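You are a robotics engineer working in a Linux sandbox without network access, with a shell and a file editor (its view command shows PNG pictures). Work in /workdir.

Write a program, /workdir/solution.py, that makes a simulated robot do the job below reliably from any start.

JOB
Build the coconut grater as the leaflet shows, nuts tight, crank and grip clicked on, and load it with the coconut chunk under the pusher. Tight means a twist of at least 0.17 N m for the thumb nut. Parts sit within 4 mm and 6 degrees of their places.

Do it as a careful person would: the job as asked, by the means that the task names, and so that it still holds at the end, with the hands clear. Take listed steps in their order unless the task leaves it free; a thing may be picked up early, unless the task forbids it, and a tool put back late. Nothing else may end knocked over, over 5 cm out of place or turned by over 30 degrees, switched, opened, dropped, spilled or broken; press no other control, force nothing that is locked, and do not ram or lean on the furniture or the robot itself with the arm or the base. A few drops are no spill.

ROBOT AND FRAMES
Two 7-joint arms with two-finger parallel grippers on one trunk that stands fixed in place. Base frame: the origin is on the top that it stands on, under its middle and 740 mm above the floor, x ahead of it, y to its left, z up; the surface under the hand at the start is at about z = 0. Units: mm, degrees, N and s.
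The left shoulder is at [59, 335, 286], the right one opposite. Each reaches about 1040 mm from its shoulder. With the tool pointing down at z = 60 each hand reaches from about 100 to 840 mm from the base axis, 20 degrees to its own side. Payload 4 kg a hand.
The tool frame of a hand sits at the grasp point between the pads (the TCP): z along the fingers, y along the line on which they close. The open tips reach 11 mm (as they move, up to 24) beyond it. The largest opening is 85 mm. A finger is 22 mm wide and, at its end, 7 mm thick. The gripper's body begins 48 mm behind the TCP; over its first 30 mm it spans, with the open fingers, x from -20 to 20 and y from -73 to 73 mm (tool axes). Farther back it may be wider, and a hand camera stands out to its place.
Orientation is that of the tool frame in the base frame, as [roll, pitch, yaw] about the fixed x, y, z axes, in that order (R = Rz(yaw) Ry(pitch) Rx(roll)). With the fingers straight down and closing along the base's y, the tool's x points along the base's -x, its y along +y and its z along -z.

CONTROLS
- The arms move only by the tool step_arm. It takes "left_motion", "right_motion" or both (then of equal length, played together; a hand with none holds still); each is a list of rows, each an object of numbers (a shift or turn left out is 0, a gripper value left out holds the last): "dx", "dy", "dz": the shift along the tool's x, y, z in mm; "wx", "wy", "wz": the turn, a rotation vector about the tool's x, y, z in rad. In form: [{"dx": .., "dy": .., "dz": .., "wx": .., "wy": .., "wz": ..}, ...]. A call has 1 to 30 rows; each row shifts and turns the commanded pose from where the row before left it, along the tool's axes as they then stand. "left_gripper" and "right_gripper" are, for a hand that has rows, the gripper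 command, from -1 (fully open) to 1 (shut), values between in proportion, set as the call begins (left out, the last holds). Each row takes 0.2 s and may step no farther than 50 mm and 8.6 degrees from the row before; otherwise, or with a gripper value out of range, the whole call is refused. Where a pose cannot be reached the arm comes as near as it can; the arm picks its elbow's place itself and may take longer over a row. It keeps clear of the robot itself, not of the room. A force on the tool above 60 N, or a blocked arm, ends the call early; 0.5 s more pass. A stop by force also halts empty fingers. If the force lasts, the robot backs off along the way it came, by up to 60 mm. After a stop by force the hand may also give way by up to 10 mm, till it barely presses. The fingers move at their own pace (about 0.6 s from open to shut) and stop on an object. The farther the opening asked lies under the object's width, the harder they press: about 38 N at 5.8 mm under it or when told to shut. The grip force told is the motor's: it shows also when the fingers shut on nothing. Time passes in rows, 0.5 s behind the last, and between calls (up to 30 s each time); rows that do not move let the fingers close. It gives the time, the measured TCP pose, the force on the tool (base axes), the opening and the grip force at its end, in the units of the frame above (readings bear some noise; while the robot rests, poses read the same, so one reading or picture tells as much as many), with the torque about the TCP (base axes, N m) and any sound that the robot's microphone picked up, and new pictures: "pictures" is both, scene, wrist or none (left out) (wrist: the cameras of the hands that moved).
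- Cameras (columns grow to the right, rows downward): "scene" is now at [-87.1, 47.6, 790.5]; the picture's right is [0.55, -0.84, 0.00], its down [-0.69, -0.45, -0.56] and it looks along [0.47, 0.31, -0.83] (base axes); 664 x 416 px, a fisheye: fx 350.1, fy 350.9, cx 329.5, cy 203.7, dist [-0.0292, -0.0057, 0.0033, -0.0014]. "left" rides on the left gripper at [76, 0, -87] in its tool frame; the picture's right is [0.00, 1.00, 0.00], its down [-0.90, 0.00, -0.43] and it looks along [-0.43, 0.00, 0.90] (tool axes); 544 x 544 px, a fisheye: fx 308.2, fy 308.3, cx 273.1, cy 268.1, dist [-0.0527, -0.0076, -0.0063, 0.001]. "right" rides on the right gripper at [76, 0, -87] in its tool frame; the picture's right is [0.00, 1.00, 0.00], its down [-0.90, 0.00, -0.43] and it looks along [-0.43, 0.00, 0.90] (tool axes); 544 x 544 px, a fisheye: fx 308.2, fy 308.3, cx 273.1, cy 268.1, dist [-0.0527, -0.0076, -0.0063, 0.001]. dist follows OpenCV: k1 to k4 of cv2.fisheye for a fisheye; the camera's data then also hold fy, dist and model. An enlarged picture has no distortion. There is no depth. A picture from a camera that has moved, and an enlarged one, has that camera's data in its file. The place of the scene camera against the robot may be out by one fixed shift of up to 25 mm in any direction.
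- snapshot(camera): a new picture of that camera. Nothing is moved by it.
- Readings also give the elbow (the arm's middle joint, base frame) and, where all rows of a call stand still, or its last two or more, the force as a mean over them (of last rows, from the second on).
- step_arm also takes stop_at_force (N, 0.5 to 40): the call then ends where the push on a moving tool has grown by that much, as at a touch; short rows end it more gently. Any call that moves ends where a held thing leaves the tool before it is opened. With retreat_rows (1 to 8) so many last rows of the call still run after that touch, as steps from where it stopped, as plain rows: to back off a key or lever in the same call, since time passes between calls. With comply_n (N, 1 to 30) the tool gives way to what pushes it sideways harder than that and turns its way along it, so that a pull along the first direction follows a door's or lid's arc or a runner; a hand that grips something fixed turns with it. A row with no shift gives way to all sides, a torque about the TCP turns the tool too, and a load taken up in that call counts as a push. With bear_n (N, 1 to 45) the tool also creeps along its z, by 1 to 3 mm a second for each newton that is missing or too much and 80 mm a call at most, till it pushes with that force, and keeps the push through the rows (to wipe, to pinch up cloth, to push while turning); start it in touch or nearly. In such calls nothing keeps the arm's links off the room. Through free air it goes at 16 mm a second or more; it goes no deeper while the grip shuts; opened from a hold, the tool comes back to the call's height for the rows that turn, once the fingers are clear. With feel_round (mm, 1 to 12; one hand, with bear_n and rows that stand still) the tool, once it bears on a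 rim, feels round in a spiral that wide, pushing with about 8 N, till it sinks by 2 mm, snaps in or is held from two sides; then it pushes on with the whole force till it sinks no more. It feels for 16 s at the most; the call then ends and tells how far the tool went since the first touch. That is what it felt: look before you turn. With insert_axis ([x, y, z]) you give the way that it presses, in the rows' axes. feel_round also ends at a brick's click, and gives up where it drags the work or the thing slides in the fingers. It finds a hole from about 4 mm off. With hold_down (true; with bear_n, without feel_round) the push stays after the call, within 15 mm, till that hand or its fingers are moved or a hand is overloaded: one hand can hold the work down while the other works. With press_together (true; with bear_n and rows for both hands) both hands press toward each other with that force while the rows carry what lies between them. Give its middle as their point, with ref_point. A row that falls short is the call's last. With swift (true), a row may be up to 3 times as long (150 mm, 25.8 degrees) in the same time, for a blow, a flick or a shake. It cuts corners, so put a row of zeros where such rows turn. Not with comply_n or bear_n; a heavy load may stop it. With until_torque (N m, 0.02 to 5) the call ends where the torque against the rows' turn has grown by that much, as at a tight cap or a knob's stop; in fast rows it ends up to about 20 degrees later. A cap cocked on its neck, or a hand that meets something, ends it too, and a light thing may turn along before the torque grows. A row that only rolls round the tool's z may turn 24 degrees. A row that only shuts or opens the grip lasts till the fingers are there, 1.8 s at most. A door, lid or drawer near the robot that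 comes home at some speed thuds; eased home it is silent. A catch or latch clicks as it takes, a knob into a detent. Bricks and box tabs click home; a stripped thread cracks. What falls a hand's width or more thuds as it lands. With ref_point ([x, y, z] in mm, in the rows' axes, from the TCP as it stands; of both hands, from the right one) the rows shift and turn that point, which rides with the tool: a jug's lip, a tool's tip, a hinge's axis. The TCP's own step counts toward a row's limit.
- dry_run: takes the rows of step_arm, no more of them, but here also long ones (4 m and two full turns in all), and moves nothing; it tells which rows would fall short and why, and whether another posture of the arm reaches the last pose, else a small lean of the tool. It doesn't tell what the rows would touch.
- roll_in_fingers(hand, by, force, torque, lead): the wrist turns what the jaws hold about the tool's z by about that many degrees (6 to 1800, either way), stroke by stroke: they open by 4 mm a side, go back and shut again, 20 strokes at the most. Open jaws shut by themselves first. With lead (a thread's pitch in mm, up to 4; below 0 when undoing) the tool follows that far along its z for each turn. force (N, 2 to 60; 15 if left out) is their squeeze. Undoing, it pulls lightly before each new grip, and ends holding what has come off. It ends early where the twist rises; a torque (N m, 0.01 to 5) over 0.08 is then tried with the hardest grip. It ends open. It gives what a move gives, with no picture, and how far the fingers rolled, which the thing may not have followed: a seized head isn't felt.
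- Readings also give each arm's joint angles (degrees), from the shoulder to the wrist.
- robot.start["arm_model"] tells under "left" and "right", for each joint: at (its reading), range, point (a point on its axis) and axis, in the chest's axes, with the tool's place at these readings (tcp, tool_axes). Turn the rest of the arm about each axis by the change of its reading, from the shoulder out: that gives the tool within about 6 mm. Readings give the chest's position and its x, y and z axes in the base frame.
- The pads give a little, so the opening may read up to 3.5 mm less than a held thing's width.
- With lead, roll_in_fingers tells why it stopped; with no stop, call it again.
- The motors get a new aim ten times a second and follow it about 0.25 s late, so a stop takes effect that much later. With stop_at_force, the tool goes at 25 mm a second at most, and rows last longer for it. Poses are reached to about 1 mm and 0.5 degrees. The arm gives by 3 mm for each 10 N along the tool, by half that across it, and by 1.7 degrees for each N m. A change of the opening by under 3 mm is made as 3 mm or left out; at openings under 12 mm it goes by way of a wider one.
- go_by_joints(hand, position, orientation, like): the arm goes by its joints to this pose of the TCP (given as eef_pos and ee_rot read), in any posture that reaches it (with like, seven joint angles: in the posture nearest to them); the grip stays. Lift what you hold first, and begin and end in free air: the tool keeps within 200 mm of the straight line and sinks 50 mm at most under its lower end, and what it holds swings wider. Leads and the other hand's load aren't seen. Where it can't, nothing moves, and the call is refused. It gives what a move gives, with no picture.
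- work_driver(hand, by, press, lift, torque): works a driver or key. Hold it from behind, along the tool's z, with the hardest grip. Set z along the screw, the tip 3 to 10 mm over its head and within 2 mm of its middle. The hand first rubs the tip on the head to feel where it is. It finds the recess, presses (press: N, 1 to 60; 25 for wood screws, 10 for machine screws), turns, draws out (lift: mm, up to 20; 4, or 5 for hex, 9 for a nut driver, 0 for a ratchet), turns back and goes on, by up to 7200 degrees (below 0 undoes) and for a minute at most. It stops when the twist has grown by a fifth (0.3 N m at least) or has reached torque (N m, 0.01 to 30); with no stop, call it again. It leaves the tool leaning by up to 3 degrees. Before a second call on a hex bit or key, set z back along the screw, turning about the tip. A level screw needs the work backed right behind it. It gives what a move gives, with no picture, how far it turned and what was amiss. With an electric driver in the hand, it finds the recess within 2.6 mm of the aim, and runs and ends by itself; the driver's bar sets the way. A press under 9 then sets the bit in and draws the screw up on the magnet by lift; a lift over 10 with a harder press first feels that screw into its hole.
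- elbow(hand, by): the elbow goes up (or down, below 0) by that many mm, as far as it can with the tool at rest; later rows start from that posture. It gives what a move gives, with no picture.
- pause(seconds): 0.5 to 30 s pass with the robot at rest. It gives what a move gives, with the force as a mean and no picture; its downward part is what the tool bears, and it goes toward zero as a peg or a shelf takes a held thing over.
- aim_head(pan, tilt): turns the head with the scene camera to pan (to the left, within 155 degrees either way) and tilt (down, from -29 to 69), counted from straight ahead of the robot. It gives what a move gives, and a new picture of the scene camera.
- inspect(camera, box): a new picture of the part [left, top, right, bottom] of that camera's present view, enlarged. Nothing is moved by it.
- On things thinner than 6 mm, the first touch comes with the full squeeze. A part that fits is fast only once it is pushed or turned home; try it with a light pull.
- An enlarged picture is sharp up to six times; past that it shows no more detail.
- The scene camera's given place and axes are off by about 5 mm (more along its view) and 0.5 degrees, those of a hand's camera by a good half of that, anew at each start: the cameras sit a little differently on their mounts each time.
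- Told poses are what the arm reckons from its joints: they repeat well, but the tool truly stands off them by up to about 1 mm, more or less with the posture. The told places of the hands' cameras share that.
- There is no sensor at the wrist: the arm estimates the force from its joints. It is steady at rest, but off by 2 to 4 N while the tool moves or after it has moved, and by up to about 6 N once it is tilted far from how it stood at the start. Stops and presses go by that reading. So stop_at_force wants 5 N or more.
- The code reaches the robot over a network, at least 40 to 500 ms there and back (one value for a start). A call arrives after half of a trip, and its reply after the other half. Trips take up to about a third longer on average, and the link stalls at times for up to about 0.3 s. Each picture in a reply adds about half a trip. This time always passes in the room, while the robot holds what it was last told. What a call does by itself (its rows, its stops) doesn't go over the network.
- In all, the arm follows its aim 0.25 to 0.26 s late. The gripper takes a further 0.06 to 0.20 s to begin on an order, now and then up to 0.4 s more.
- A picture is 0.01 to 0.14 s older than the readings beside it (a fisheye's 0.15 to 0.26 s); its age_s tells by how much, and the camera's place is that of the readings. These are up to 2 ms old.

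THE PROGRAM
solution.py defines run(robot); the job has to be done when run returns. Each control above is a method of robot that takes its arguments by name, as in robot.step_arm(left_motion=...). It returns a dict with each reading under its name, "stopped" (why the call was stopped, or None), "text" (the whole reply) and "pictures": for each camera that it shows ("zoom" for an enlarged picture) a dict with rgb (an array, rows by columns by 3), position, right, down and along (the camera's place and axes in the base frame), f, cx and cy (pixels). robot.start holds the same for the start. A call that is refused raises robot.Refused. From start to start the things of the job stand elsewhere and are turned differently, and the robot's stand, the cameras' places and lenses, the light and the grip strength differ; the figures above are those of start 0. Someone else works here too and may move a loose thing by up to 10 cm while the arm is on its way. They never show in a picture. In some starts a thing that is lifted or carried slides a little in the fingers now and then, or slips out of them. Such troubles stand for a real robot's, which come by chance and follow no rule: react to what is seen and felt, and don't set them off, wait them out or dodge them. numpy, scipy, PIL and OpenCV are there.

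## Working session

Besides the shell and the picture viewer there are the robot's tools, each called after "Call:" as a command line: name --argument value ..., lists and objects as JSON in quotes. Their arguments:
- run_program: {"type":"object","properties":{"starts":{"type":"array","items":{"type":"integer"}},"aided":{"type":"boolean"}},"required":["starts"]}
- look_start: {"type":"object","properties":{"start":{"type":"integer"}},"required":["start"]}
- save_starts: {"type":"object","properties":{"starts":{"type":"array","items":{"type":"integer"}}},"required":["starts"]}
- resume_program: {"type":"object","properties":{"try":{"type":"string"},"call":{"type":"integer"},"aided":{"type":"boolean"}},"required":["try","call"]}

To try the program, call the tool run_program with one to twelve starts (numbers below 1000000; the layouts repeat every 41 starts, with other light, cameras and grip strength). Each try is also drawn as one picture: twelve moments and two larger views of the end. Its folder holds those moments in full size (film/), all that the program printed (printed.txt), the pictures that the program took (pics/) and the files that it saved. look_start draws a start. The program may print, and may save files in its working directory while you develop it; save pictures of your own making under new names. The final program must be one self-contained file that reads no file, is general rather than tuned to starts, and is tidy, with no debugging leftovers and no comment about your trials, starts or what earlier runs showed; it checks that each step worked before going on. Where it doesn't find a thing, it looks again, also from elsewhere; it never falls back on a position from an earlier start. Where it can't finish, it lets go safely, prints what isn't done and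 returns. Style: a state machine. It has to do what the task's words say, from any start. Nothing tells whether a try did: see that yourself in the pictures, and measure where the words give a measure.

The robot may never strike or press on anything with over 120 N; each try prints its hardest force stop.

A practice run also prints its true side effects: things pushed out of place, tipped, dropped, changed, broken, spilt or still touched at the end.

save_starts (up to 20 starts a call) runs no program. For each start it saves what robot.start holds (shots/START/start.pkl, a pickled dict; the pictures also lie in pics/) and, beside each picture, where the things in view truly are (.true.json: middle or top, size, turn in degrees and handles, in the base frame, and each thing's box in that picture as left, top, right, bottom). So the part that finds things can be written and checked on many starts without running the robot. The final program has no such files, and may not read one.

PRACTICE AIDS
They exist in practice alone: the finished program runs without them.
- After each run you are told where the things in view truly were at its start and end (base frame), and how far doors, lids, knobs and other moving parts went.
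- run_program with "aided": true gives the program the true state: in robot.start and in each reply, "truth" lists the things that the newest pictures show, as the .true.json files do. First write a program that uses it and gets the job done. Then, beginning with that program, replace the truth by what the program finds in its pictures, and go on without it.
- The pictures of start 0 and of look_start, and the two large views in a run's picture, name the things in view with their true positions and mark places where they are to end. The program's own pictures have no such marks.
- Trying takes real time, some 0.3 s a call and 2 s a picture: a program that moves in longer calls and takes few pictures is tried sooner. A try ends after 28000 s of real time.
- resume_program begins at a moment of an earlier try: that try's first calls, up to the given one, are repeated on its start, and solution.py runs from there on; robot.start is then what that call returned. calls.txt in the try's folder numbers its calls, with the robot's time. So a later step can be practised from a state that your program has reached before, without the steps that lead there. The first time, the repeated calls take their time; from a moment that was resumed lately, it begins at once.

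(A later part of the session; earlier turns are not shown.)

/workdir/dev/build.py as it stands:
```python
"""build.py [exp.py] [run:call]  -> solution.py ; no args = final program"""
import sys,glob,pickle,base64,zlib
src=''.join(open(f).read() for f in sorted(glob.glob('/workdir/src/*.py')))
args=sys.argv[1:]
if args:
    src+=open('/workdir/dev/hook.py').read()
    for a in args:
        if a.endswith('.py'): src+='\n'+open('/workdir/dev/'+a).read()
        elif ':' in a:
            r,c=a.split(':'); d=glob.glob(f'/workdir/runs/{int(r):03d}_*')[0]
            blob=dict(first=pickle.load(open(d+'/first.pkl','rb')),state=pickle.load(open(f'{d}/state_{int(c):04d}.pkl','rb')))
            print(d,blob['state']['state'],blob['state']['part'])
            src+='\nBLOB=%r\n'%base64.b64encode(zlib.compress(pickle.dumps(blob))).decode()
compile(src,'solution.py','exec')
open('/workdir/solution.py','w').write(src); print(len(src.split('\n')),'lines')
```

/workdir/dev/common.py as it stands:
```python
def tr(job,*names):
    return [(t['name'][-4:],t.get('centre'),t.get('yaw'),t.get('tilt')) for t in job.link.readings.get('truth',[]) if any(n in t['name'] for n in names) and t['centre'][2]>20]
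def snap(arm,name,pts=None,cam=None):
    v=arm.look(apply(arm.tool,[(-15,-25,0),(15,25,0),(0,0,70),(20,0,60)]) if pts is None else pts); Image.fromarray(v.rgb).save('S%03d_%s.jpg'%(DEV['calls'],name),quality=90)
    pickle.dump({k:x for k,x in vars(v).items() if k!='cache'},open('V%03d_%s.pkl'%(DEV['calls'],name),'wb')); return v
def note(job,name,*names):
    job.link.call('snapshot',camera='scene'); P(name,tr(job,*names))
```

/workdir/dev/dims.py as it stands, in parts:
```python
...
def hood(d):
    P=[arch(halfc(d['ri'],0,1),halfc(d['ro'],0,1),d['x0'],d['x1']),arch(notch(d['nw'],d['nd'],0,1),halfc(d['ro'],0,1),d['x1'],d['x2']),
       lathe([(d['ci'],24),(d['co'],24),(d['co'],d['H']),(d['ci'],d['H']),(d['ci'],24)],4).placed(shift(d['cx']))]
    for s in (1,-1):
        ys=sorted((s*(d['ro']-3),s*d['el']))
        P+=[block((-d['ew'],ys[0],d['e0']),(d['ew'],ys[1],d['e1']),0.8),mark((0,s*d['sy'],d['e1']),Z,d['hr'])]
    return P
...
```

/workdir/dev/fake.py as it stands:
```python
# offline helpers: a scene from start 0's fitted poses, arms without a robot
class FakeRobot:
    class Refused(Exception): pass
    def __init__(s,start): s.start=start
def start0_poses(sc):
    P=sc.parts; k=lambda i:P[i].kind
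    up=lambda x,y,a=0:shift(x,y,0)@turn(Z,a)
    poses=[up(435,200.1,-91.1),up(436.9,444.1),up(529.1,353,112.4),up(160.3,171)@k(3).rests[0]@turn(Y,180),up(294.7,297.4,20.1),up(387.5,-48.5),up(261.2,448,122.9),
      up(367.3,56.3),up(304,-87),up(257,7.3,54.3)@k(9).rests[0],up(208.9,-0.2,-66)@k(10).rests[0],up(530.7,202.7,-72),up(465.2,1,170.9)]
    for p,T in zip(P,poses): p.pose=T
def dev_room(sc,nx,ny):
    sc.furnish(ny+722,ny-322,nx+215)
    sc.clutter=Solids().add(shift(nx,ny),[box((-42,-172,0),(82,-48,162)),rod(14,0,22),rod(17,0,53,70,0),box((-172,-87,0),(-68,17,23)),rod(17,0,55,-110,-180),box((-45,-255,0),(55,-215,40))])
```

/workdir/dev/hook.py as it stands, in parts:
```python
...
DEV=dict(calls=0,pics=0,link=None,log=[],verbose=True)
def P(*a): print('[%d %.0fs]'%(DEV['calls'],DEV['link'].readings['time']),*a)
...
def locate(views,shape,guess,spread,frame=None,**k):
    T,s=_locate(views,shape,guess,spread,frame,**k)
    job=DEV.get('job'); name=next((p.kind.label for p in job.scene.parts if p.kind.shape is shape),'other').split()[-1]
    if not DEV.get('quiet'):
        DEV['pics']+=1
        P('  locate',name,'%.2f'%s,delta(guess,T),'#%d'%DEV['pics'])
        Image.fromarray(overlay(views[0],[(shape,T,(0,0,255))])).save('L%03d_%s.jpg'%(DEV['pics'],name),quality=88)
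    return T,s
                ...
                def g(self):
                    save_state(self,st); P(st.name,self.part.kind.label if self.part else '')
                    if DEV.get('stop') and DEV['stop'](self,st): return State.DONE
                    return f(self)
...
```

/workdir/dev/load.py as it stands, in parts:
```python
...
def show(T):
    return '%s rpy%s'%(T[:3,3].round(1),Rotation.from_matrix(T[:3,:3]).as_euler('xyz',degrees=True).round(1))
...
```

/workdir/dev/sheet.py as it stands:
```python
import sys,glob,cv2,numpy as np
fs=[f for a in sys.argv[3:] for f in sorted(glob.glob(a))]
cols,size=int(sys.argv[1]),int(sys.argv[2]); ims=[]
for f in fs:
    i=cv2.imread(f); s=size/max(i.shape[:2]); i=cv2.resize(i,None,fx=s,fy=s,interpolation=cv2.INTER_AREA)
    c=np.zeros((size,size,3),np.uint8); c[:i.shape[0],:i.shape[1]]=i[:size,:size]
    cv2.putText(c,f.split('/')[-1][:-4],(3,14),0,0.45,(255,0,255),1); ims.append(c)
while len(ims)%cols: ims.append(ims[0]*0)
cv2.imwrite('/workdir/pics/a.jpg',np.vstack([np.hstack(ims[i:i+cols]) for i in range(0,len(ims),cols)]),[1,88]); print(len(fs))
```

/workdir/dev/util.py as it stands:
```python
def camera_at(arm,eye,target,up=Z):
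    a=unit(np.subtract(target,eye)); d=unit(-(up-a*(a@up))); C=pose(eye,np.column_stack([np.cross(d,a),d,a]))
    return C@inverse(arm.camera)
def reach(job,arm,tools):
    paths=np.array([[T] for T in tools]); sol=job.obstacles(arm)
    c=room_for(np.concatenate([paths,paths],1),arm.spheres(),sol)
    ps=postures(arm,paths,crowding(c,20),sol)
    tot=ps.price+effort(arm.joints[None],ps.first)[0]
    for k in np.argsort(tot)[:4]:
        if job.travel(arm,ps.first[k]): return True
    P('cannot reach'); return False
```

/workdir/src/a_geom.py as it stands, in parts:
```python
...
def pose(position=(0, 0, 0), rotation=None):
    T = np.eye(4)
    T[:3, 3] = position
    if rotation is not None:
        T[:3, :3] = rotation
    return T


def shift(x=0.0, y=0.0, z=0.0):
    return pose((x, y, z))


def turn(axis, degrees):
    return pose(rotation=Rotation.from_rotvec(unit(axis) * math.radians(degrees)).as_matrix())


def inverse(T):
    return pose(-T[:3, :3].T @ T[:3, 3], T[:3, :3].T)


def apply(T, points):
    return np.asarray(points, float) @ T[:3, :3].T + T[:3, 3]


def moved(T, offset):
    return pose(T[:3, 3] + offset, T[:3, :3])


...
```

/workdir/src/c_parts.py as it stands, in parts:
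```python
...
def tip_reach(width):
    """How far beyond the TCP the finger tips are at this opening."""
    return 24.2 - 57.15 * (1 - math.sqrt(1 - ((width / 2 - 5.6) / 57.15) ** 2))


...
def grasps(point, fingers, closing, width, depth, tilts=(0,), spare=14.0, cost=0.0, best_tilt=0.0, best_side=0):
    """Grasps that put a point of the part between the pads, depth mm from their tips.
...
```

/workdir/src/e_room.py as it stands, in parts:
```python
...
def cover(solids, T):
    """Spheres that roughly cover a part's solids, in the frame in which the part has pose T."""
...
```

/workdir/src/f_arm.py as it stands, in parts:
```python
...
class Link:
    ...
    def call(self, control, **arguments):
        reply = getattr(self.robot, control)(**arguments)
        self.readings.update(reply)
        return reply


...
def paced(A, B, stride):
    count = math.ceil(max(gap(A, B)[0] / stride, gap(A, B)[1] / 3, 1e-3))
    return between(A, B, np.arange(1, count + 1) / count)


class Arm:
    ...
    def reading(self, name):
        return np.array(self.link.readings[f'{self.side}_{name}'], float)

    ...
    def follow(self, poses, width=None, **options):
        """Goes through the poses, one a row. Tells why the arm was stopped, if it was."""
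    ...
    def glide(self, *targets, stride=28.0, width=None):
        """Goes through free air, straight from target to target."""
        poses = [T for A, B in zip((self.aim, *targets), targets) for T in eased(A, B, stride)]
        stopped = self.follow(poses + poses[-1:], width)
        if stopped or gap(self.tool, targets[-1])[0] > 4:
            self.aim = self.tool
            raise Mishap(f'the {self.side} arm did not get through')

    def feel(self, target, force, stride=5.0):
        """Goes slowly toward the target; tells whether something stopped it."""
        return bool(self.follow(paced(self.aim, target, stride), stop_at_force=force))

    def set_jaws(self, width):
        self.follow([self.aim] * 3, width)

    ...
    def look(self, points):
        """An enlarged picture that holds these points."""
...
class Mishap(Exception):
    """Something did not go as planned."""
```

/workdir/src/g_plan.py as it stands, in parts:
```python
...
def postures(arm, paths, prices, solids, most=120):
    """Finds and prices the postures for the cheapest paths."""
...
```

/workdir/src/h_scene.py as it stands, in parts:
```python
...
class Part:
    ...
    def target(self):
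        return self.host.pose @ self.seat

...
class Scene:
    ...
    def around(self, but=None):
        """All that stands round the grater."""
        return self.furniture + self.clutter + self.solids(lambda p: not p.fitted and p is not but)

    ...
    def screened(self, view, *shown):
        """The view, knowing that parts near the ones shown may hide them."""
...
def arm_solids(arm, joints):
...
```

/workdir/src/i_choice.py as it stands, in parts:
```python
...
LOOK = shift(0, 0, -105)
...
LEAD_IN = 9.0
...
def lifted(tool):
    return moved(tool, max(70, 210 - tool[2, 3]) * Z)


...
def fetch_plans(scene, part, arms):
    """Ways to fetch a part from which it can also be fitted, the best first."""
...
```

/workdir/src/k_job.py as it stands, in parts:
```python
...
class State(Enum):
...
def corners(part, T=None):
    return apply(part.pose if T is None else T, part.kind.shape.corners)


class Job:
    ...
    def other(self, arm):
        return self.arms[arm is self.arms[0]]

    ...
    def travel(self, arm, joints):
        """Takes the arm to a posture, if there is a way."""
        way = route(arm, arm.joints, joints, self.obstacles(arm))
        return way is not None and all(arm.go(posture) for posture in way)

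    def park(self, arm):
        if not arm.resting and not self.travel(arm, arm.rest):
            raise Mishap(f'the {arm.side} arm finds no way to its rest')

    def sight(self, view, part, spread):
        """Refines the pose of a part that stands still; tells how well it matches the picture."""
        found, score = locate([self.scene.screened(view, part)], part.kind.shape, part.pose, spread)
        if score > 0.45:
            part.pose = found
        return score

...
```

```bash
cd /workdir && cat > dev/e14.py <<'EOF'
DEV['stop']=lambda job,st: job.part is job.scene.parts[10] and st is State.INSERT
def tr2(job,*names):
    return [(t['name'][-4:],t.get('centre'),t.get('yaw'),t.get('tilt')) for t in job.link.readings.get('truth',[]) if any(n in t['name'] for n in names)]
class DevJob(Job):
    def resumed(self,st):
        DEV['verbose']=False; DEV['calls']=391
        part,arm=self.part,self.arm; arm.aim=arm.tool
        self.held,arm.load=None,np.zeros((0,4))
        drum=part.host
        T=drum.pose@part.seat
        down=min(range(360),key=lambda a:(T@turn(Z,a))[2,0]); part.pose=T@turn(Z,down)
        v=snap(arm,'crank',corners(part))
        part.pose,s=locate([self.scene.screened(v,part)],part.kind.shape,part.pose,(1.5,1.5,2,1,1,6),part.pose)
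        part.fitted=True
        return State.CHOOSE
    def chk(self,name):
        part,arm=self.part,self.arm
        v=snap(arm,name,apply(arm.tool,[(-35,-25,0),(35,25,0),(0,0,50),(30,0,45)]))
        pinch = arm.tool @ shift(0, 0, tip_reach(arm.width) - 8)
        T,s=locate([v],part.kind.shape,arm.tool@self.held,(3,0.4,5,0.5,12,0.5),pinch)
        P(name,show(inverse(arm.tool)@T),arm.width,arm.reading('grip_force'),arm.force,tr2(self,'grip'))
    def grasp(self):
        part, arm, grasp = self.part, self.arm, self.plan.grasp
        arm.set_jaws(grasp.opening)
        self.sight(arm.look(corners(part)), part, (3, 3, 0.6, 0, 0, 5))
        tool = part.pose @ grasp.tool
        arm.glide(tool @ shift(0, 0, -48))
        arm.feel(tool, 10)
        self.held = inverse(arm.tool) @ part.pose; P(show(self.held)); self.chk('down')
        arm.set_jaws(0); self.chk('closed')
        arm.load = cover(part.kind.solids, self.held)
        arm.glide(lifted(arm.aim)); self.chk('lifted')
        self.link.call('pause',seconds=3); self.chk('wait')
        return State.CARRY
    def align(self):
        self.chk('hover'); return State.INSERT
EOF
python3 dev/build.py fake.py util.py common.py e14.py 27:342
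```

```text
/workdir/runs/027_start0 INSERT 9
1571 lines
```

Call:
resume_program --try "runs/030_start0" --call 391 --aided true

```text
start 0: the program ran to its end; ended at 764 s after 15 calls; force stops 0; side effects: grater grip is still touched; picture: runs/032_start0/film.png
truly, at the start (base frame, mm): green grater base middle [435.0, 199.0, 23.0], turned -91.0 degrees; white catch bowl middle [437.0, 444.0, 21.0], turned -155.0 degrees; square post middle [529.0, 353.0, 51.0], turned 112.0 degrees; lock pin middle [160.0, 156.0, 9.0], turned 180.0 degrees; drum cradle middle [295.0, 297.0, 35.0], turned 20.0 degrees; grater drum middle [388.0, -48.0, 46.0], turned 17.0 degrees; feed hood middle [261.0, 448.0, 39.0], turned 123.0 degrees; coconut chunk middle [531.0, 202.0, 12.0], turned -72.0 degrees; wooden pusher middle [465.0, 2.0, 35.0], turned 171.0 degrees; thumb nut middle [304.0, -87.0, 12.0], turned -47.0 degrees; thumb nut middle [367.0, 57.0, 12.0], turned -145.0 degrees; grater crank middle [289.0, 26.0, 11.0], turned 54.0 degrees; crank grip middle [188.0, -9.0, 11.0], turned 24.0 degrees; brass top nut middle [380.0, -170.0, 11.0], turned -90.0 degrees; rusty cone middle [450.0, -170.0, 26.0], turned -90.0 degrees; scrap tin middle [260.0, -205.0, 11.0], turned -90.0 degrees
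truly, at the end (base frame, mm): green grater base middle [435.0, 200.0, 23.0], turned -91.0 degrees; white catch bowl middle [436.0, 234.0, 37.0], turned -6.0 degrees; square post middle [434.0, 159.0, 67.0], turned 89.0 degrees; lock pin middle [424.0, 160.0, 32.0], turned -92.0 degrees; drum cradle middle [434.0, 160.0, 136.0], turned -91.0 degrees; grater drum middle [434.0, 146.0, 150.0], turned -1.0 degrees; feed hood middle [434.0, 159.0, 190.0], turned -91.0 degrees; coconut chunk middle [531.0, 202.0, 12.0], turned -72.0 degrees; wooden pusher middle [465.0, 2.0, 35.0], turned 171.0 degrees; thumb nut middle [490.0, 159.0, 171.0], turned 39.0 degrees; thumb nut middle [378.0, 161.0, 171.0], turned 158.0 degrees; grater crank middle [431.0, 98.0, 117.0], turned 177.0 degrees; crank grip middle [413.0, 53.0, 146.0], turned -179.0 degrees; rusty cone middle [450.0, -170.0, 26.0], turned -90.0 degrees; brass top nut middle [380.0, -170.0, 11.0], turned -90.0 degrees; coconut grater leaflet middle [673.0, 203.0, 133.0], turned -90.0 degrees
[392 744s]   locate crank 0.83 d[ 3.5 -1.   0.3] r[0.6 2.6 1.2] #1
[392 744s] CHOOSE crank
[392 744s] APPROACH crank grip
[393 747s] GRASP crank grip
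[395 748s]   locate grip 0.86 d[ 1.1  2.3 -0.8] r[0.  0.  0.2] #2
[397 753s] [-14.4  -0.2  20.6] rpy[-105.     0.   -90.3]
[398 753s]   locate grip 0.86 d[ 0.3 -0.  -0.7] r[-0.1  0.1 -0. ] #3
[398 753s] down [-14.6  -0.4  21.4] rpy[-105.1    0.   -90.2] 34.7 0.1 [-0.8  2.2  1.7] [('grip', [188.0, -9.0, 11.0], 24.0, 88)]
[400 755s]   locate grip 0.81 d[ 0.   0.5 -1.1] r[-0.2  0.5 -0.1] #4
[400 755s] closed [-14.4   0.2  21.7] rpy[-105.5    0.   -90.2] 20.0 37.4 [-0.8  2.1  2.3] [('grip', [188.0, -8.0, 12.0], 24.0, 88)]
[402 758s]   locate grip 0.77 d[ 0.5  0.8 -1.4] r[ 0.  -0.  -0.1] #5
[402 758s] lifted [-14.9   0.3  22.1] rpy[-105.     0.   -90.2] 20.0 37.3 [ 0.   0.4 -0.3] [('grip', [188.0, -9.0, 195.0], 24.0, 88)]
[403 761s]    pause {'seconds': 3} pos [193.0, -6.2, 210.2] [179.9, 12.7, -156.1] F [0.0, 0.4, -0.5] w 20.0 []
[404 761s]   locate grip 0.77 d[ 0.5  0.9 -1.3] r[ 0.1 -0.2 -0.1] #6
[404 761s] wait [-15.    0.4  22.1] rpy[-104.8    0.   -90.2] 20.0 37.6 [ 0.   0.4 -0.5] [('grip', [188.0, -9.0, 195.0], 24.0, 87)]
[404 761s] CARRY crank grip
[405 764s] ALIGN crank grip
[406 764s]   locate grip 0.74 d[ 0.1  0.3 -0.9] r[-0.2  0.  -0.1] #7
[406 764s] hover [-14.5  -0.1  21.6] rpy[-105.2    0.   -90.2] 20.0 38.0 [-0.7  2.   1.7] [('grip', [414.0, 53.0, 146.0], -179.0, 91)]
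[406 764s] INSERT crank grip
[406 764s] end; cpu 1 s
```

```bash
cd /workdir
cat > dev/e15.py <<'EOF'
class DevJob(Job):
    def resumed(self,st):
        DEV['verbose']=False
        part,arm=self.part,self.arm; arm.aim=arm.tool
        self.held=shift(-0.1,0.15,1.0)@self.held
        home=part.target@self.plan.turned@inverse(self.held); way=part.inward
        P(show(home),way)
        def n(name):
            r=self.link.call('snapshot',camera='scene')
            P(name,'depth %.1f'%((arm.tool[:3,3]-home[:3,3])@way),arm.force,arm.reading('ee_rot'),tr(self,'crank','drum','base'))
        arm.glide(moved(home,-way*(part.travel+LEAD_IN))); n('before'); snap(arm,'before')
        arm.feel(moved(home,way*3),8,3.5); n('felt'); snap(arm,'felt')
        a=arm.aim
        for k in range(1,12):
            arm.follow([moved(a,way*3*k)]*3); n(k)
            if 'snap' in self.link.readings['text'] or np.linalg.norm(arm.force)>36: break
        snap(arm,'on')
        return State.DONE
EOF
python3 dev/build.py fake.py util.py common.py e15.py 32:406
```

```text
/workdir/runs/032_start0 INSERT 10
1553 lines
```

Call:
resume_program --try "runs/032_start0" --call 406 --aided true

```text
start 0: the program ran to its end; ended at 784 s after 29 calls; force stops 0; side effects: grater crank is still touched; picture: runs/033_start0/film.png
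truly, at the start (base frame, mm): green grater base middle [435.0, 199.0, 23.0], turned -91.0 degrees; white catch bowl middle [437.0, 444.0, 21.0], turned -155.0 degrees; square post middle [529.0, 353.0, 51.0], turned 112.0 degrees; lock pin middle [160.0, 156.0, 9.0], turned 180.0 degrees; drum cradle middle [295.0, 297.0, 35.0], turned 20.0 degrees; grater drum middle [388.0, -48.0, 46.0], turned 17.0 degrees; feed hood middle [261.0, 448.0, 39.0], turned 123.0 degrees; coconut chunk middle [531.0, 202.0, 12.0], turned -72.0 degrees; wooden pusher middle [465.0, 2.0, 35.0], turned 171.0 degrees; thumb nut middle [304.0, -87.0, 12.0], turned -47.0 degrees; thumb nut middle [367.0, 57.0, 12.0], turned -145.0 degrees; grater crank middle [289.0, 26.0, 11.0], turned 54.0 degrees; crank grip middle [188.0, -9.0, 11.0], turned 24.0 degrees; brass top nut middle [380.0, -170.0, 11.0], turned -90.0 degrees; rusty cone middle [450.0, -170.0, 26.0], turned -90.0 degrees; scrap tin middle [260.0, -205.0, 11.0], turned -90.0 degrees
truly, at the end (base frame, mm): green grater base middle [436.0, 220.0, 23.0], turned -92.0 degrees; white catch bowl middle [437.0, 253.0, 37.0], turned -7.0 degrees; square post middle [435.0, 182.0, 67.0], turned 88.0 degrees; lock pin middle [424.0, 180.0, 32.0], turned -92.0 degrees; drum cradle middle [435.0, 182.0, 138.0], turned -92.0 degrees; grater drum middle [435.0, 171.0, 152.0], turned -2.0 degrees; feed hood middle [436.0, 179.0, 192.0], turned -91.0 degrees; coconut chunk middle [531.0, 202.0, 12.0], turned -72.0 degrees; wooden pusher middle [465.0, 2.0, 35.0], turned 171.0 degrees; thumb nut middle [492.0, 179.0, 172.0], turned 39.0 degrees; thumb nut middle [380.0, 182.0, 174.0], turned 157.0 degrees; grater crank middle [432.0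, 126.0, 116.0], turned 119.0 degrees; crank grip middle [177.0, 79.0, 11.0], turned 113.0 degrees; coconut grater leaflet middle [673.0, 203.0, 133.0], turned -90.0 degrees; rusty cone middle [450.0, -170.0, 26.0], turned -90.0 degrees; brass top nut middle [380.0, -170.0, 11.0], turned -90.0 degrees
[434.0, 152.0, 152.0], -2.0, 93), ('rank', [432.0, 105.0, 117.0], 129.0, 93)]
[416 772s] 2 depth -12.2 [ 1.3 -8.6 -0.6] [-167.1   15.   -88.9] [('base', [435.0, 200.0, 23.0], -91.0, 0), ('adle', [434.0, 163.0, 137.0], -91.0, 1), ('drum', [434.0, 152.0, 152.0], -2.0, 93), ('rank', [431.0, 105.0, 117.0], 130.0, 93)]
[418 773s] 3 depth -11.7 [  0.1 -11.4  -0.5] [-167.2   14.7  -89. ] [('base', [435.0, 200.0, 23.0], -91.0, 0), ('adle', [434.0, 163.0, 138.0], -91.0, 2), ('drum', [434.0, 152.0, 152.0], -2.0, 93), ('rank', [431.0, 105.0, 116.0], 124.0, 93)]
[420 774s] 4 depth -10.6 [  0.1 -14.8  -0.8] [-167.2   14.3  -89.2] [('base', [435.0, 200.0, 23.0], -91.0, 0), ('adle', [434.0, 163.0, 138.0], -91.0, 2), ('drum', [434.0, 152.0, 152.0], -2.0, 94), ('rank', [432.0, 106.0, 116.0], 121.0, 94)]
[422 776s] 5 depth -9.2 [ -1.  -16.   -0.5] [-167.2   14.3  -89.3] [('base', [435.0, 201.0, 23.0], -91.0, 0), ('adle', [434.0, 164.0, 138.0], -91.0, 3), ('drum', [434.0, 152.0, 152.0], -2.0, 94), ('rank', [432.0, 107.0, 116.0], 121.0, 94)]
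[424 777s] 6 depth -4.0 [ -2.1 -13.4   0.6] [-167.2   14.5  -89.2] [('base', [435.0, 207.0, 23.0], -92.0, 0), ('adle', [434.0, 170.0, 138.0], -92.0, 3), ('drum', [434.0, 158.0, 152.0], -2.0, 94), ('rank', [432.0, 113.0, 116.0], 124.0, 94)]
[426 778s] 7 depth -1.1 [ -1.4 -13.4   0.9] [-167.2   14.5  -89.2] [('base', [435.0, 210.0, 23.0], -92.0, 0), ('adle', [435.0, 172.0, 138.0], -92.0, 3), ('drum', [435.0, 161.0, 152.0], -2.0, 94), ('rank', [432.0, 115.0, 116.0], 123.0, 94)]
[428 780s] 8 depth 3.6 [ -1.6 -12.7   0.4] [-167.2   14.7  -89.1] [('base', [435.0, 214.0, 23.0], -92.0, 0), ('adle', [435.0, 177.0, 138.0], -92.0, 3), ('drum', [435.0, 166.0, 152.0], -2.0, 94), ('rank', [432.0, 120.0, 116.0], 121.0, 94)]
[430 781s] 9 depth 4.1 [ -2.  -15.4   0. ] [-167.2   14.4  -89.2] [('base', [435.0, 214.0, 23.0], -92.0, 0), ('adle', [435.0, 177.0, 138.0], -92.0, 3), ('drum', [435.0, 166.0, 152.0], -2.0, 95), ('rank', [432.0, 120.0, 116.0], 119.0, 95)]
[432 782s] 10 depth 9.1 [ -0.6 -12.9  -0.3] [-167.1   14.6  -89.1] [('base', [436.0, 220.0, 23.0], -92.0, 0), ('adle', [435.0, 182.0, 138.0], -92.0, 3), ('drum', [435.0, 171.0, 152.0], -2.0, 94), ('rank', [432.0, 125.0, 116.0], 120.0, 94)]
[434 784s] 11 depth 9.6 [ -1.4 -16.   -0.1] [-167.1   14.3  -89.2] [('base', [436.0, 220.0, 23.0], -92.0, 0), ('adle', [435.0, 182.0, 138.0], -92.0, 3), ('drum', [435.0, 171.0, 152.0], -2.0, 95), ('rank', [432.0, 126.0, 116.0], 119.0, 95)]
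[435 784s] end; cpu 0 s
```

```bash
cd /workdir && head -8 runs/033_start0/printed.txt | cut -c1-330; python3 dev/sheet.py 3 544 'runs/033_start0/S*.jpg'
```

```text
[406 764s] [425.   87.7  96.7] rpy[-167.1   15.4  -88.5] [0. 1. 0.]
[408 766s] before depth -31.8 [0.5 1.6 1.3] [-166.8   15.5  -88.1] [('base', [435.0, 200.0, 23.0], -91.0, 0), ('adle', [434.0, 160.0, 136.0], -91.0, 0), ('drum', [434.0, 146.0, 150.0], -1.0, 90), ('rank', [431.0, 98.0, 117.0], 177.0, 90)]
[410 769s]   step left 11 {'stop_at_force': 8} pos [423.8, 74.5, 96.8] F [1.3, -1.4, 0.5] w 0.0 27.4 ["stopped in row 9 (left hand): the force on the tool changed by as much as was asked; the commanded pose now lies on the row's line, as far along as the tool got"]
[411 769s] felt depth -13.3 [ 1.3 -1.4  0.5] [-167.    15.   -88.7] [('base', [435.0, 200.0, 23.0], -91.0, 0), ('adle', [434.0, 163.0, 137.0], -91.0, 1), ('drum', [434.0, 152.0, 152.0], -2.0, 92), ('rank', [432.0, 105.0, 117.0], 136.0, 92)]
[414 770s] 1 depth -12.8 [ 1.3 -5.2 -0.4] [-167.2   15.3  -88.7] [('base', [435.0, 200.0, 23.0], -91.0, 0), ('adle', [434.0, 163.0, 137.0], -91.0, 1), ('drum', [434.0, 152.0, 152.0], -2.0, 93), ('rank', [432.0, 105.0, 117.0], 129.0, 93)]
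[416 772s] 2 depth -12.2 [ 1.3 -8.6 -0.6] [-167.1   15.   -88.9] [('base', [435.0, 200.0, 23.0], -91.0, 0), ('adle', [434.0, 163.0, 137.0], -91.0, 1), ('drum', [434.0, 152.0, 152.0], -2.0, 93), ('rank', [431.0, 105.0, 117.0], 130.0, 93)]
[418 773s] 3 depth -11.7 [  0.1 -11.4  -0.5] [-167.2   14.7  -89. ] [('base', [435.0, 200.0, 23.0], -91.0, 0), ('adle', [434.0, 163.0, 138.0], -91.0, 2), ('drum', [434.0, 152.0, 152.0], -2.0, 93), ('rank', [431.0, 105.0, 116.0], 124.0, 93)]
[420 774s] 4 depth -10.6 [  0.1 -14.8  -0.8] [-167.2   14.3  -89.2] [('base', [435.0, 200.0, 23.0], -91.0, 0), ('adle', [434.0, 163.0, 138.0], -91.0, 2), ('drum', [434.0, 152.0, 152.0], -2.0, 94), ('rank', [432.0, 106.0, 116.0], 121.0, 94)]
3
```

View /workdir/pics/a.jpg

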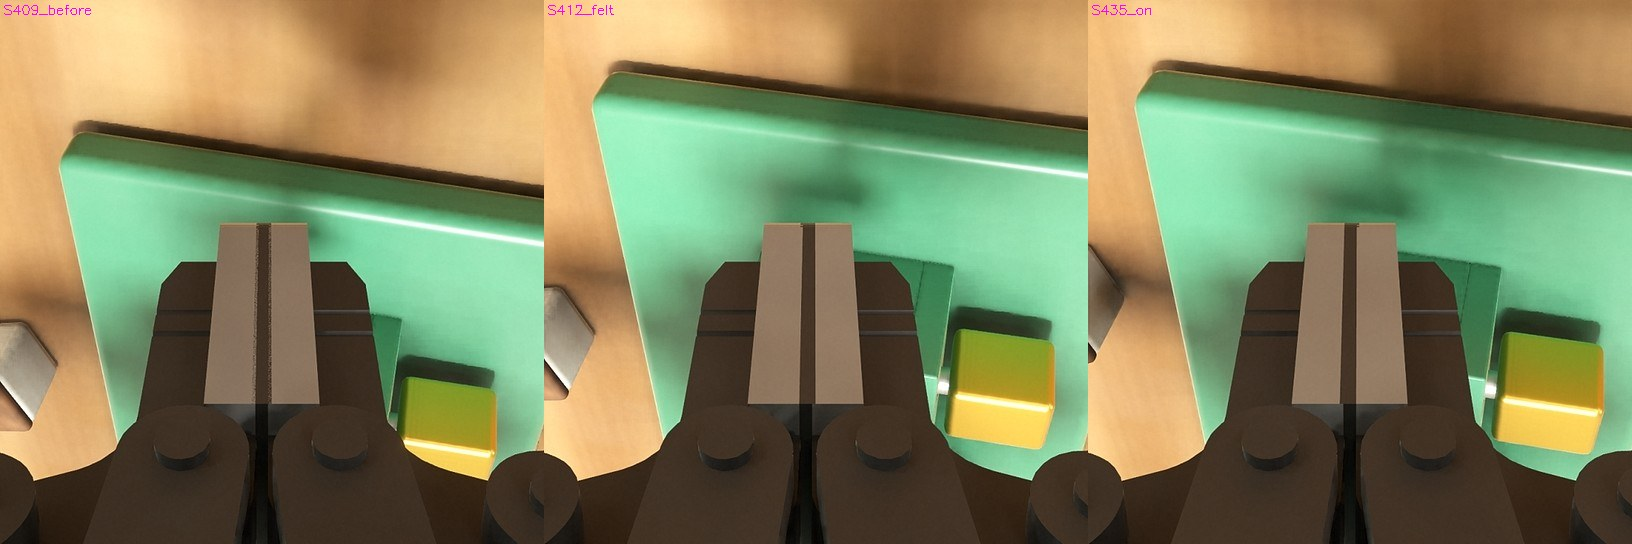

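Call:
save_starts --starts '[12,13,14,15,16,17,18,19,20,21,22,23,24,25,26,27,28]'

```text
shots/12: start.pkl, pics/000_scene.true.json, pics/000_right.true.json, pics/000_left.true.json
shots/13: start.pkl, pics/000_scene.true.json, pics/000_right.true.json, pics/000_left.true.json
shots/14: start.pkl, pics/000_scene.true.json, pics/000_right.true.json, pics/000_left.true.json
shots/15: start.pkl, pics/000_scene.true.json, pics/000_right.true.json, pics/000_left.true.json
shots/16: start.pkl, pics/000_scene.true.json, pics/000_right.true.json, pics/000_left.true.json
shots/17: start.pkl, pics/000_scene.true.json, pics/000_right.true.json, pics/000_left.true.json
shots/18: start.pkl, pics/000_scene.true.json, pics/000_right.true.json, pics/000_left.true.json
shots/19: start.pkl, pics/000_scene.true.json, pics/000_right.true.json, pics/000_left.true.json
shots/20: start.pkl, pics/000_scene.true.json, pics/000_right.true.json, pics/000_left.true.json
shots/21: start.pkl, pics/000_scene.true.json, pics/000_right.true.json, pics/000_left.true.json
shots/22: start.pkl, pics/000_scene.true.json, pics/000_right.true.json, pics/000_left.true.json
shots/23: start.pkl, pics/000_scene.true.json, pics/000_right.true.json, pics/000_left.true.json
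shots/24: start.pkl, pics/000_scene.true.json, pics/000_right.true.json, pics/000_left.true.json
shots/25: start.pkl, pics/000_scene.true.json, pics/000_right.true.json, pics/000_left.true.json
shots/26: start.pkl, pics/000_scene.true.json, pics/000_right.true.json, pics/000_left.true.json
shots/27: start.pkl, pics/000_scene.true.json, pics/000_right.true.json, pics/000_left.true.json
shots/28: start.pkl, pics/000_scene.true.json, pics/000_right.true.json, pics/000_left.true.json
```

```bash
cd /workdir && cat > dev/truth.py <<'EOF'
import json,glob
def start_truth(s):
    out={}
    for c in('scene','left','right'):
        for t in json.load(open(f'/workdir/shots/{s}/pics/000_{c}.true.json'))['things']:
            out[(t['name'],tuple(t['centre']))]=t
    return list(out.values())
EOF
python3 - <<'EOF'
exec(open('/workdir/dev/truth.py').read())
names=['grater base','bowl','post','pin','cradle','drum','hood','thumb','grater crank','grip','chunk','pusher','top nut']
print(' '*3,*[f'{n[-8:]:>13s}' for n in names])
for s in range(29):
    T=start_truth(s); row=[]
    for n in names:
        ts=[t for t in T if t['name'].endswith(n) or (n=='thumb' and 'thumb' in t['name'])]
        row.append('/'.join('%d,%d'%tuple(t['centre'][:2])+(',%d'%t['yaw'] if n in('grater base','grater crank') else '') for t in ts))
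    print(f'{s:2d}',*[f'{r:>8s}' for r in row])
import collections
print(collections.Counter((t['name'],round(t['tilt']/10)*10) for s in range(29) for t in start_truth(s)))
EOF
python3 dev/sheet.py 4 498 'shots/1[2-9]/pics/000_scene.png' 'shots/2[0-8]/pics/000_scene.png' && python3 -c "
import cv2
i=cv2.imread('pics/a.jpg'); import numpy as np
cv2.imwrite('pics/a.jpg',np.vstack([i[k*498:k*498+312] for k in range(5)]))"
```

```text
         ter base          bowl          post           pin        cradle          drum          hood         thumb      er crank          grip         chunk        pusher       top nut
 0 435,199,-91  437,444  529,353  160,156  295,297  388,-48  261,448 304,-87/367,57 289,26,54   188,-9  531,202    465,2 380,-170
 1 414,63,-166  353,243  300,346  151,-42  181,214  355,-92   245,20 200,-121/471,-165 384,-192,-64  456,214  250,387 123,-185 330,-270
 2 335,115,-92  425,329  245,-22    158,7  105,190  460,-39  235,392 213,115/224,185 375,-136,-114  463,175   489,81  375,-30 330,-270
 3 420,145,-90  493,361   298,88  106,143  311,272  534,248  189,371 292,33/393,-141 516,-9,177  271,160   512,83   107,62 380,-220
 4 380,103,-99  443,368  492,186   113,11  220,270  477,-56  295,450 173,109/272,-161 362,-114,123 194,-149  386,262   198,46 330,-220
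 5 420,195,-90  487,361  405,502  301,124  190,253   516,-3  291,453 140,14/394,36 279,26,-156  524,218  202,-18  307,-49 380,-170
 6 482,176,-87  434,438  322,195   240,60  413,336  533,-13  192,428 179,188/237,-80 456,-69,-99 379,-104   381,31   315,85 380,-220
 7 424,295,-92  347,577  263,319  363,163  510,527  544,338  214,467 385,-19/267,185 396,81,9   96,115  356,463  493,125  380,-70
 8 420,145,-90  469,405  462,-20  533,126  107,108  258,169  264,398 129,-20/304,260 448,-96,-21  181,-87  248,-90  342,-12 380,-220
 9 417,136,-11  446,320  245,276  217,-51  135,206 437,-180  260,378 334,-72/380,15 260,173,-103 283,-122   264,23 413,-105 330,-270
10 426,280,-79  485,497   465,94   405,53  380,497  137,175  185,485 278,130/473,38 240,241,-45   323,65  367,142   239,57 380,-120
11 370,295,-90  428,513  228,320  481,369  216,407   134,57  253,537 483,297/214,24 442,92,176  492,160  161,235   242,90  330,-70
12 427,108,-91  455,369  167,254  237,237  400,272   230,83  313,383 329,58/125,100 426,-93,77  305,-81  286,150   544,51 380,-220
13 446,331,-91  415,515  526,466   361,27  125,470  502,116  188,277 145,104/477,195 467,10,69  546,232  420,177   219,93  380,-70
14 451,205,-15  429,404   525,85   180,46  169,196   451,62  183,346 312,213/399,-19 304,-122,-161 477,-140  319,455   340,-1 380,-220
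15 405,133,-86  462,335  288,136  177,186  314,320  434,-35  197,429 124,-48/420,-145 107,188,-94    301,8  244,216  249,-51 380,-220
16 410,235,-90  430,493  522,207   297,33  253,389   442,64  212,487 224,57/244,106 463,-20,12  235,291  291,303  252,195 380,-120
17 416,209,-93  412,404  276,252   158,86  171,290  477,-35  228,450 274,200/180,-10 371,-95,131   286,99   434,65   315,30 380,-170
18 377,198,-89  442,500  502,209  250,157  295,354   504,74  126,200 301,-55/347,19 407,-34,-109   257,85  271,423  200,-49 380,-170
19 245,39,97  443,308  387,118 279,-118  333,201  465,-37  194,344 90,131/493,109 366,-195,-38 133,-168  234,236   106,19 330,-270
20 348,69,-97  411,345  415,238  227,-62  174,209 318,-126  211,365 151,123/139,-31 470,14,-76   227,72    98,27 148,-115 330,-270
21 399,103,-98  430,305   505,83   123,51  286,284  148,114  125,236 315,-157/313,-97 273,60,91  383,-61  153,339 255,-163 330,-270
22 438,191,-105  453,472  471,383   75,101  240,286    354,0  284,428 323,169/428,-8 252,178,93  176,175  524,385  416,-78 380,-170
23 443,234,-87  468,433  494,559  428,-34  328,409  505,-34  221,503 322,139/278,256 268,-16,-26   345,75  326,192  270,311 380,-120
24 342,197,-88  370,473  445,284  169,362  316,357   308,44  177,466 432,9/227,147 390,-90,161   226,19  433,334  105,-48 280,-170
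25 461,293,91  449,547  409,444  273,463  344,331  238,255  278,563 185,413/348,448 241,126,59   86,130  259,330  391,121  380,-70
26 407,88,-85  462,366   84,229  455,-83  358,256    87,50  328,358 254,-150/336,-46 218,-62,43 195,-158  204,366   248,88 330,-270
27 370,300,-88  417,489  478,386   39,131  211,291  410,141  206,525 81,231/458,31 273,44,-47  303,162  224,140  487,280  330,-70
28 395,123,-84  406,416   503,11  312,-53  453,293   231,53  188,403 358,-150/298,-125 199,-120,-172  457,-68  542,154  249,-15 380,-220
Counter({('thumb nut', 0): 58, ('green grater base', 0): 29, ('white catch bowl', 0): 29, ('square post', 0): 29, ('lock pin', 0): 29, ('drum cradle', 0): 29, ('grater drum', 0): 29, ('feed hood', 0): 29, ('coconut chunk', 0): 29, ('wooden pusher', 0): 29, ('grater crank', 90): 29, ('crank grip', 90): 29, ('brass top nut', 0): 29, ('rusty cone', 0): 29, ('coconut grater leaflet', 0): 15, ('scrap tin', 0): 9, ('pimento mill', 0): 5})
17
```

View /workdir/pics/a.jpg

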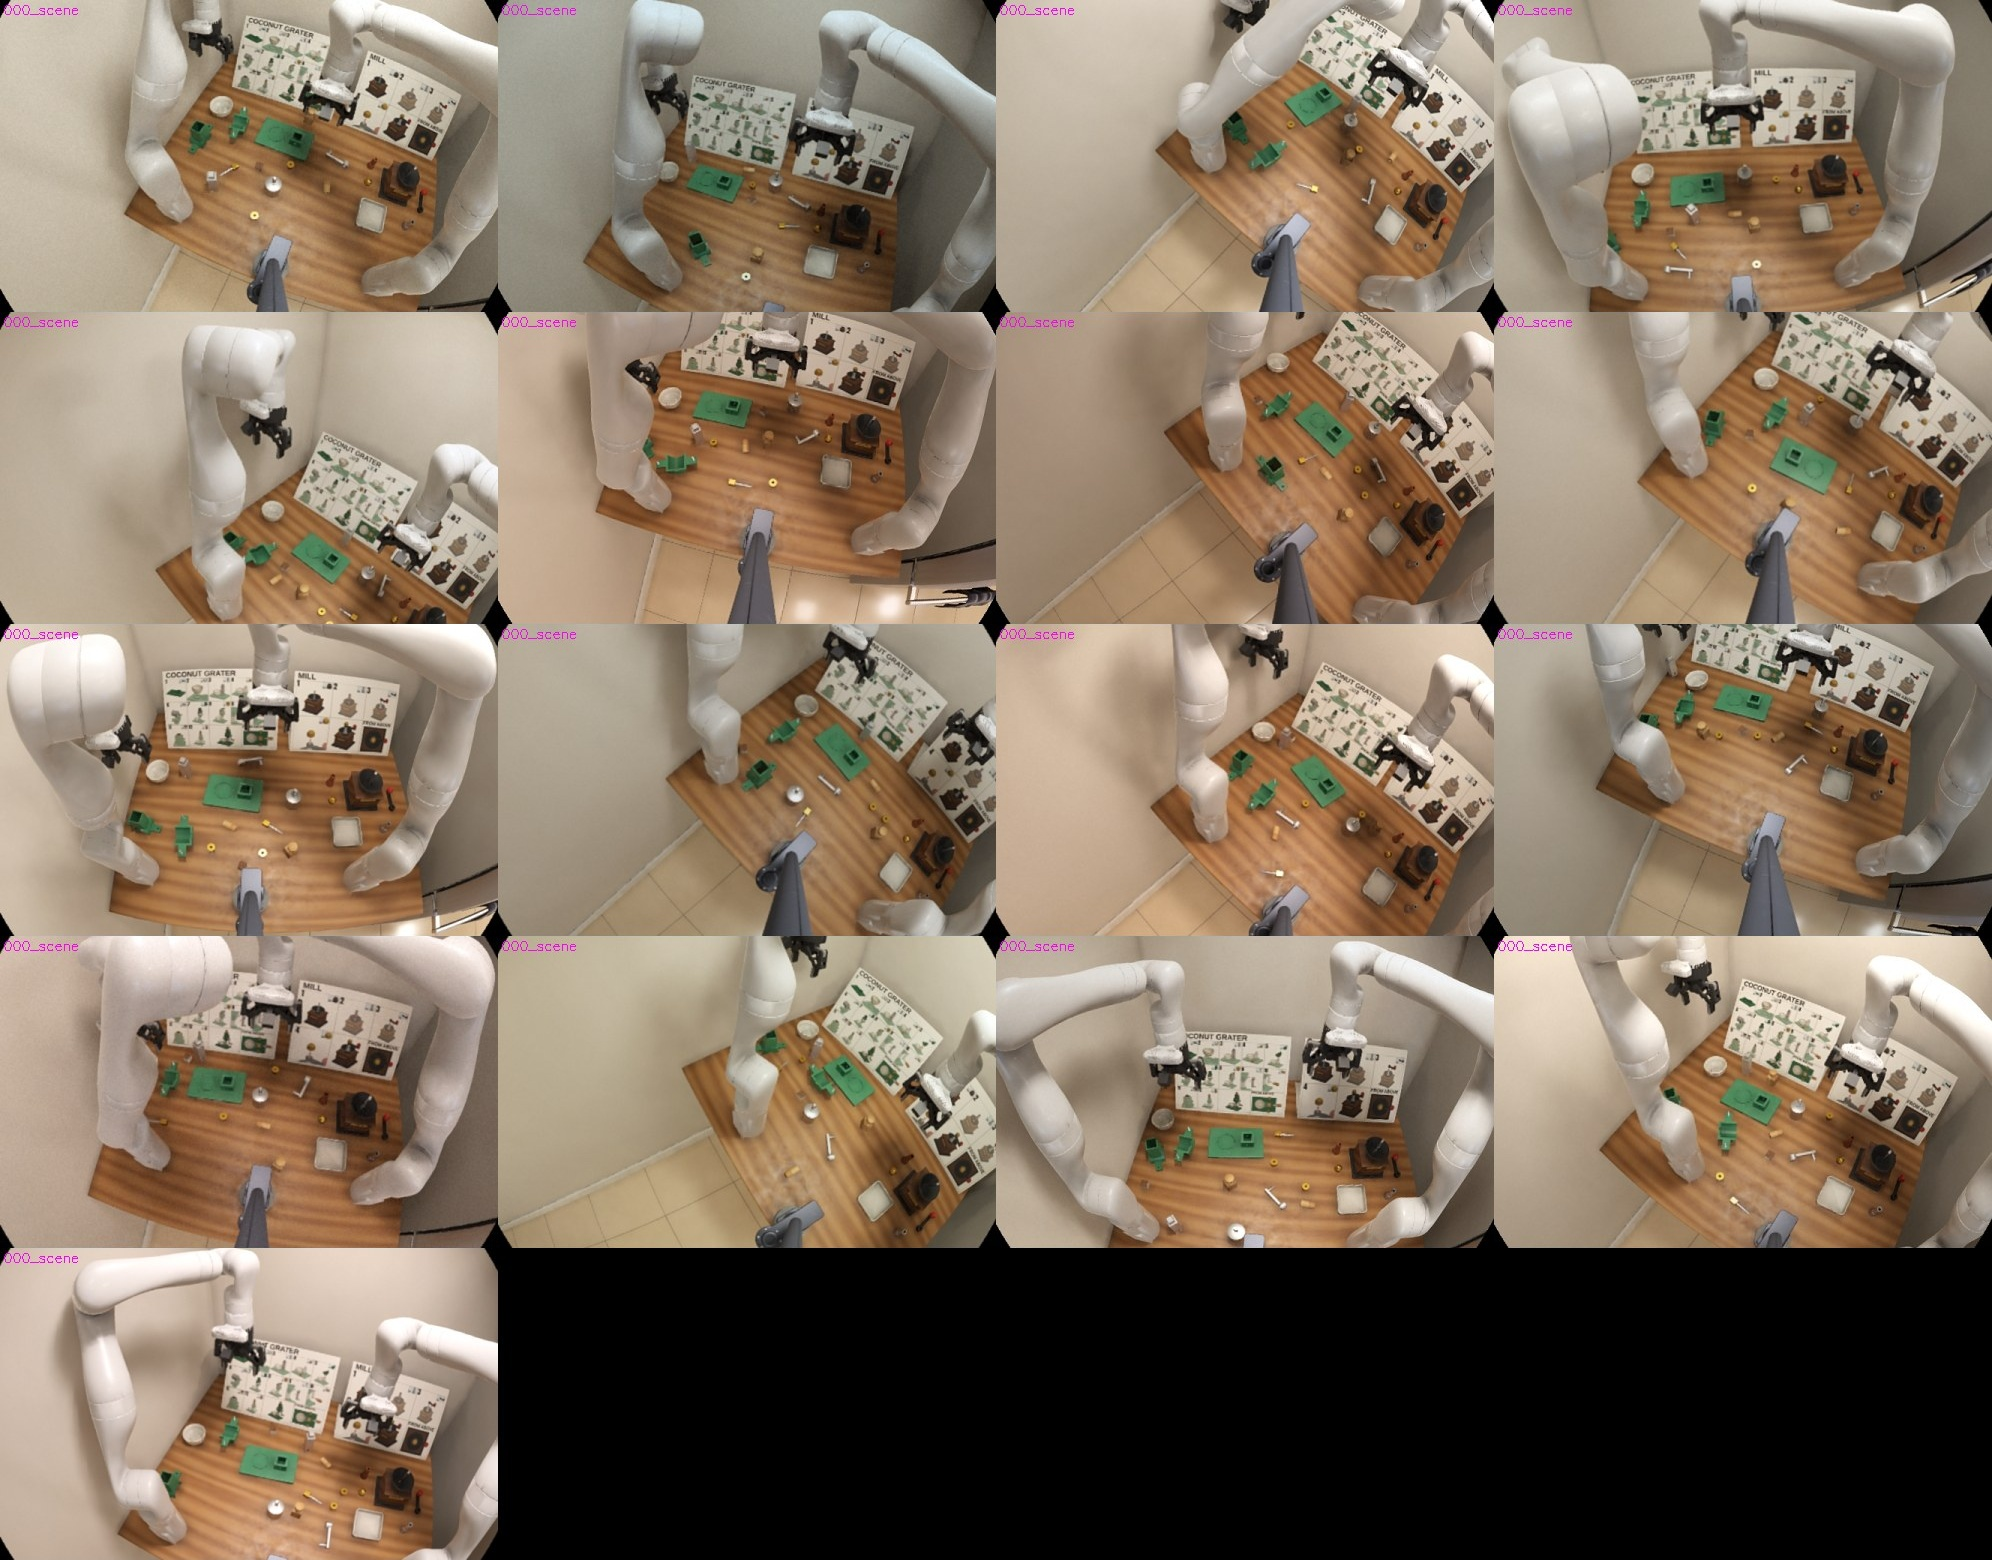

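```bash
cd /workdir && cat > dev/e16.py <<'EOF'
DEV['stop']=lambda job,st: job.part is job.scene.parts[11] and st is State.APPROACH
class DevJob(Job):
    def resumed(self,st):
        DEV['verbose']=False; DEV['calls']=391
        part,arm=self.part,self.arm; arm.aim=arm.tool
        self.held,arm.load=None,np.zeros((0,4))
        drum=part.host
        T=drum.pose@part.seat
        down=min(range(360),key=lambda a:(T@turn(Z,a))[2,0]); part.pose=T@turn(Z,down)
        v=snap(arm,'crank',corners(part))
        part.pose,s=locate([self.scene.screened(v,part)],part.kind.shape,part.pose,(1.5,1.5,2,1,1,6),part.pose)
        part.fitted=True
        return State.CHOOSE
    def approach(self):
        part = self.part
        for plan in fetch_plans(self.scene, part, self.arms):
            if plan.arm.side!='right': continue
            self.park(self.other(plan.arm))
            if self.travel(plan.arm, plan.joints):
                self.plan = plan; part.pose = part.pose @ plan.turned
                return State.GRASP
        raise Mishap('no way')
    def insert(self):
        part,arm=self.part,self.arm; helper=self.other(arm); hood=self.scene.parts[6]
        if arm.width<10: raise Mishap('empty')
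        home=part.target@self.plan.turned@inverse(self.held); way=part.inward
        ideal=self.scene.parts[0].pose@self.scene.parts[2].seat@self.scene.parts[4].seat@hood.seat
        P('hood',show(hood.pose),show(ideal))
        G=[g for g in grasps((0,0,62),-Z,Y,41.5,14,(30,-30),spare=20)]
        tools=[ideal@g.tool for g in G]; tools=[T for T in tools if T[:3,2]@ideal[:3,0]>0]
        paths=np.array([[T@LOOK,T] for T in tools]); sol=self.scene.around(part)+arm_solids(arm,arm.joints)
        ps=postures(helper,paths,np.zeros(len(paths)),sol); P(ps.price)
        k=ps.price.argmin(); T=tools[ps.path[k]]; P(show(T))
        if not self.travel(helper,ps.first[k]): raise Mishap('no way')
        helper.set_jaws(62); snap(helper,'chute',corners(hood))
        helper.glide(T@shift(0,0,-45)); P(helper.feel(T,10)); helper.set_jaws(0); note(self,'gripped','adle','hood','base')
        def n(name):
            r=self.link.call('snapshot',camera='scene')
            P(name,'depth %.1f'%((arm.tool[:3,3]-home[:3,3])@way),arm.force,helper.force,helper.tool[:3,3],tr(self,'crank','adle','base'))
        n('held')
        for d in (3,6,8): helper.follow([moved(T,-d*Z)]*3); n('press')
        v=snap(arm,'hover',[*corners(part),*corners(part.host)])
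        arm.glide(moved(home,-way*(part.travel+LEAD_IN))); n('before'); snap(arm,'before')
        arm.feel(moved(home,way*3),8,3.5); n('felt'); snap(arm,'felt')
        a=arm.aim
        for k in range(1,12):
            arm.follow([moved(a,way*2.5*k)]*3); t=self.link.readings['text']; n(k)
            if 'snap' in t or np.linalg.norm(arm.force)>36: break
        snap(arm,'on')
        arm.follow(paced(arm.aim,home,4)+[home]*2); n('relaxed')
        arm.set_jaws(36); self.held,arm.load=None,np.zeros((0,4)); arm.glide(home@LOOK)
        helper.follow([T]*3); helper.set_jaws(62); helper.glide(T@LOOK); n('free')
        return State.VERIFY
EOF
python3 dev/build.py fake.py util.py common.py e16.py 27:342
```

```text
/workdir/runs/027_start0 INSERT 9
1588 lines
```

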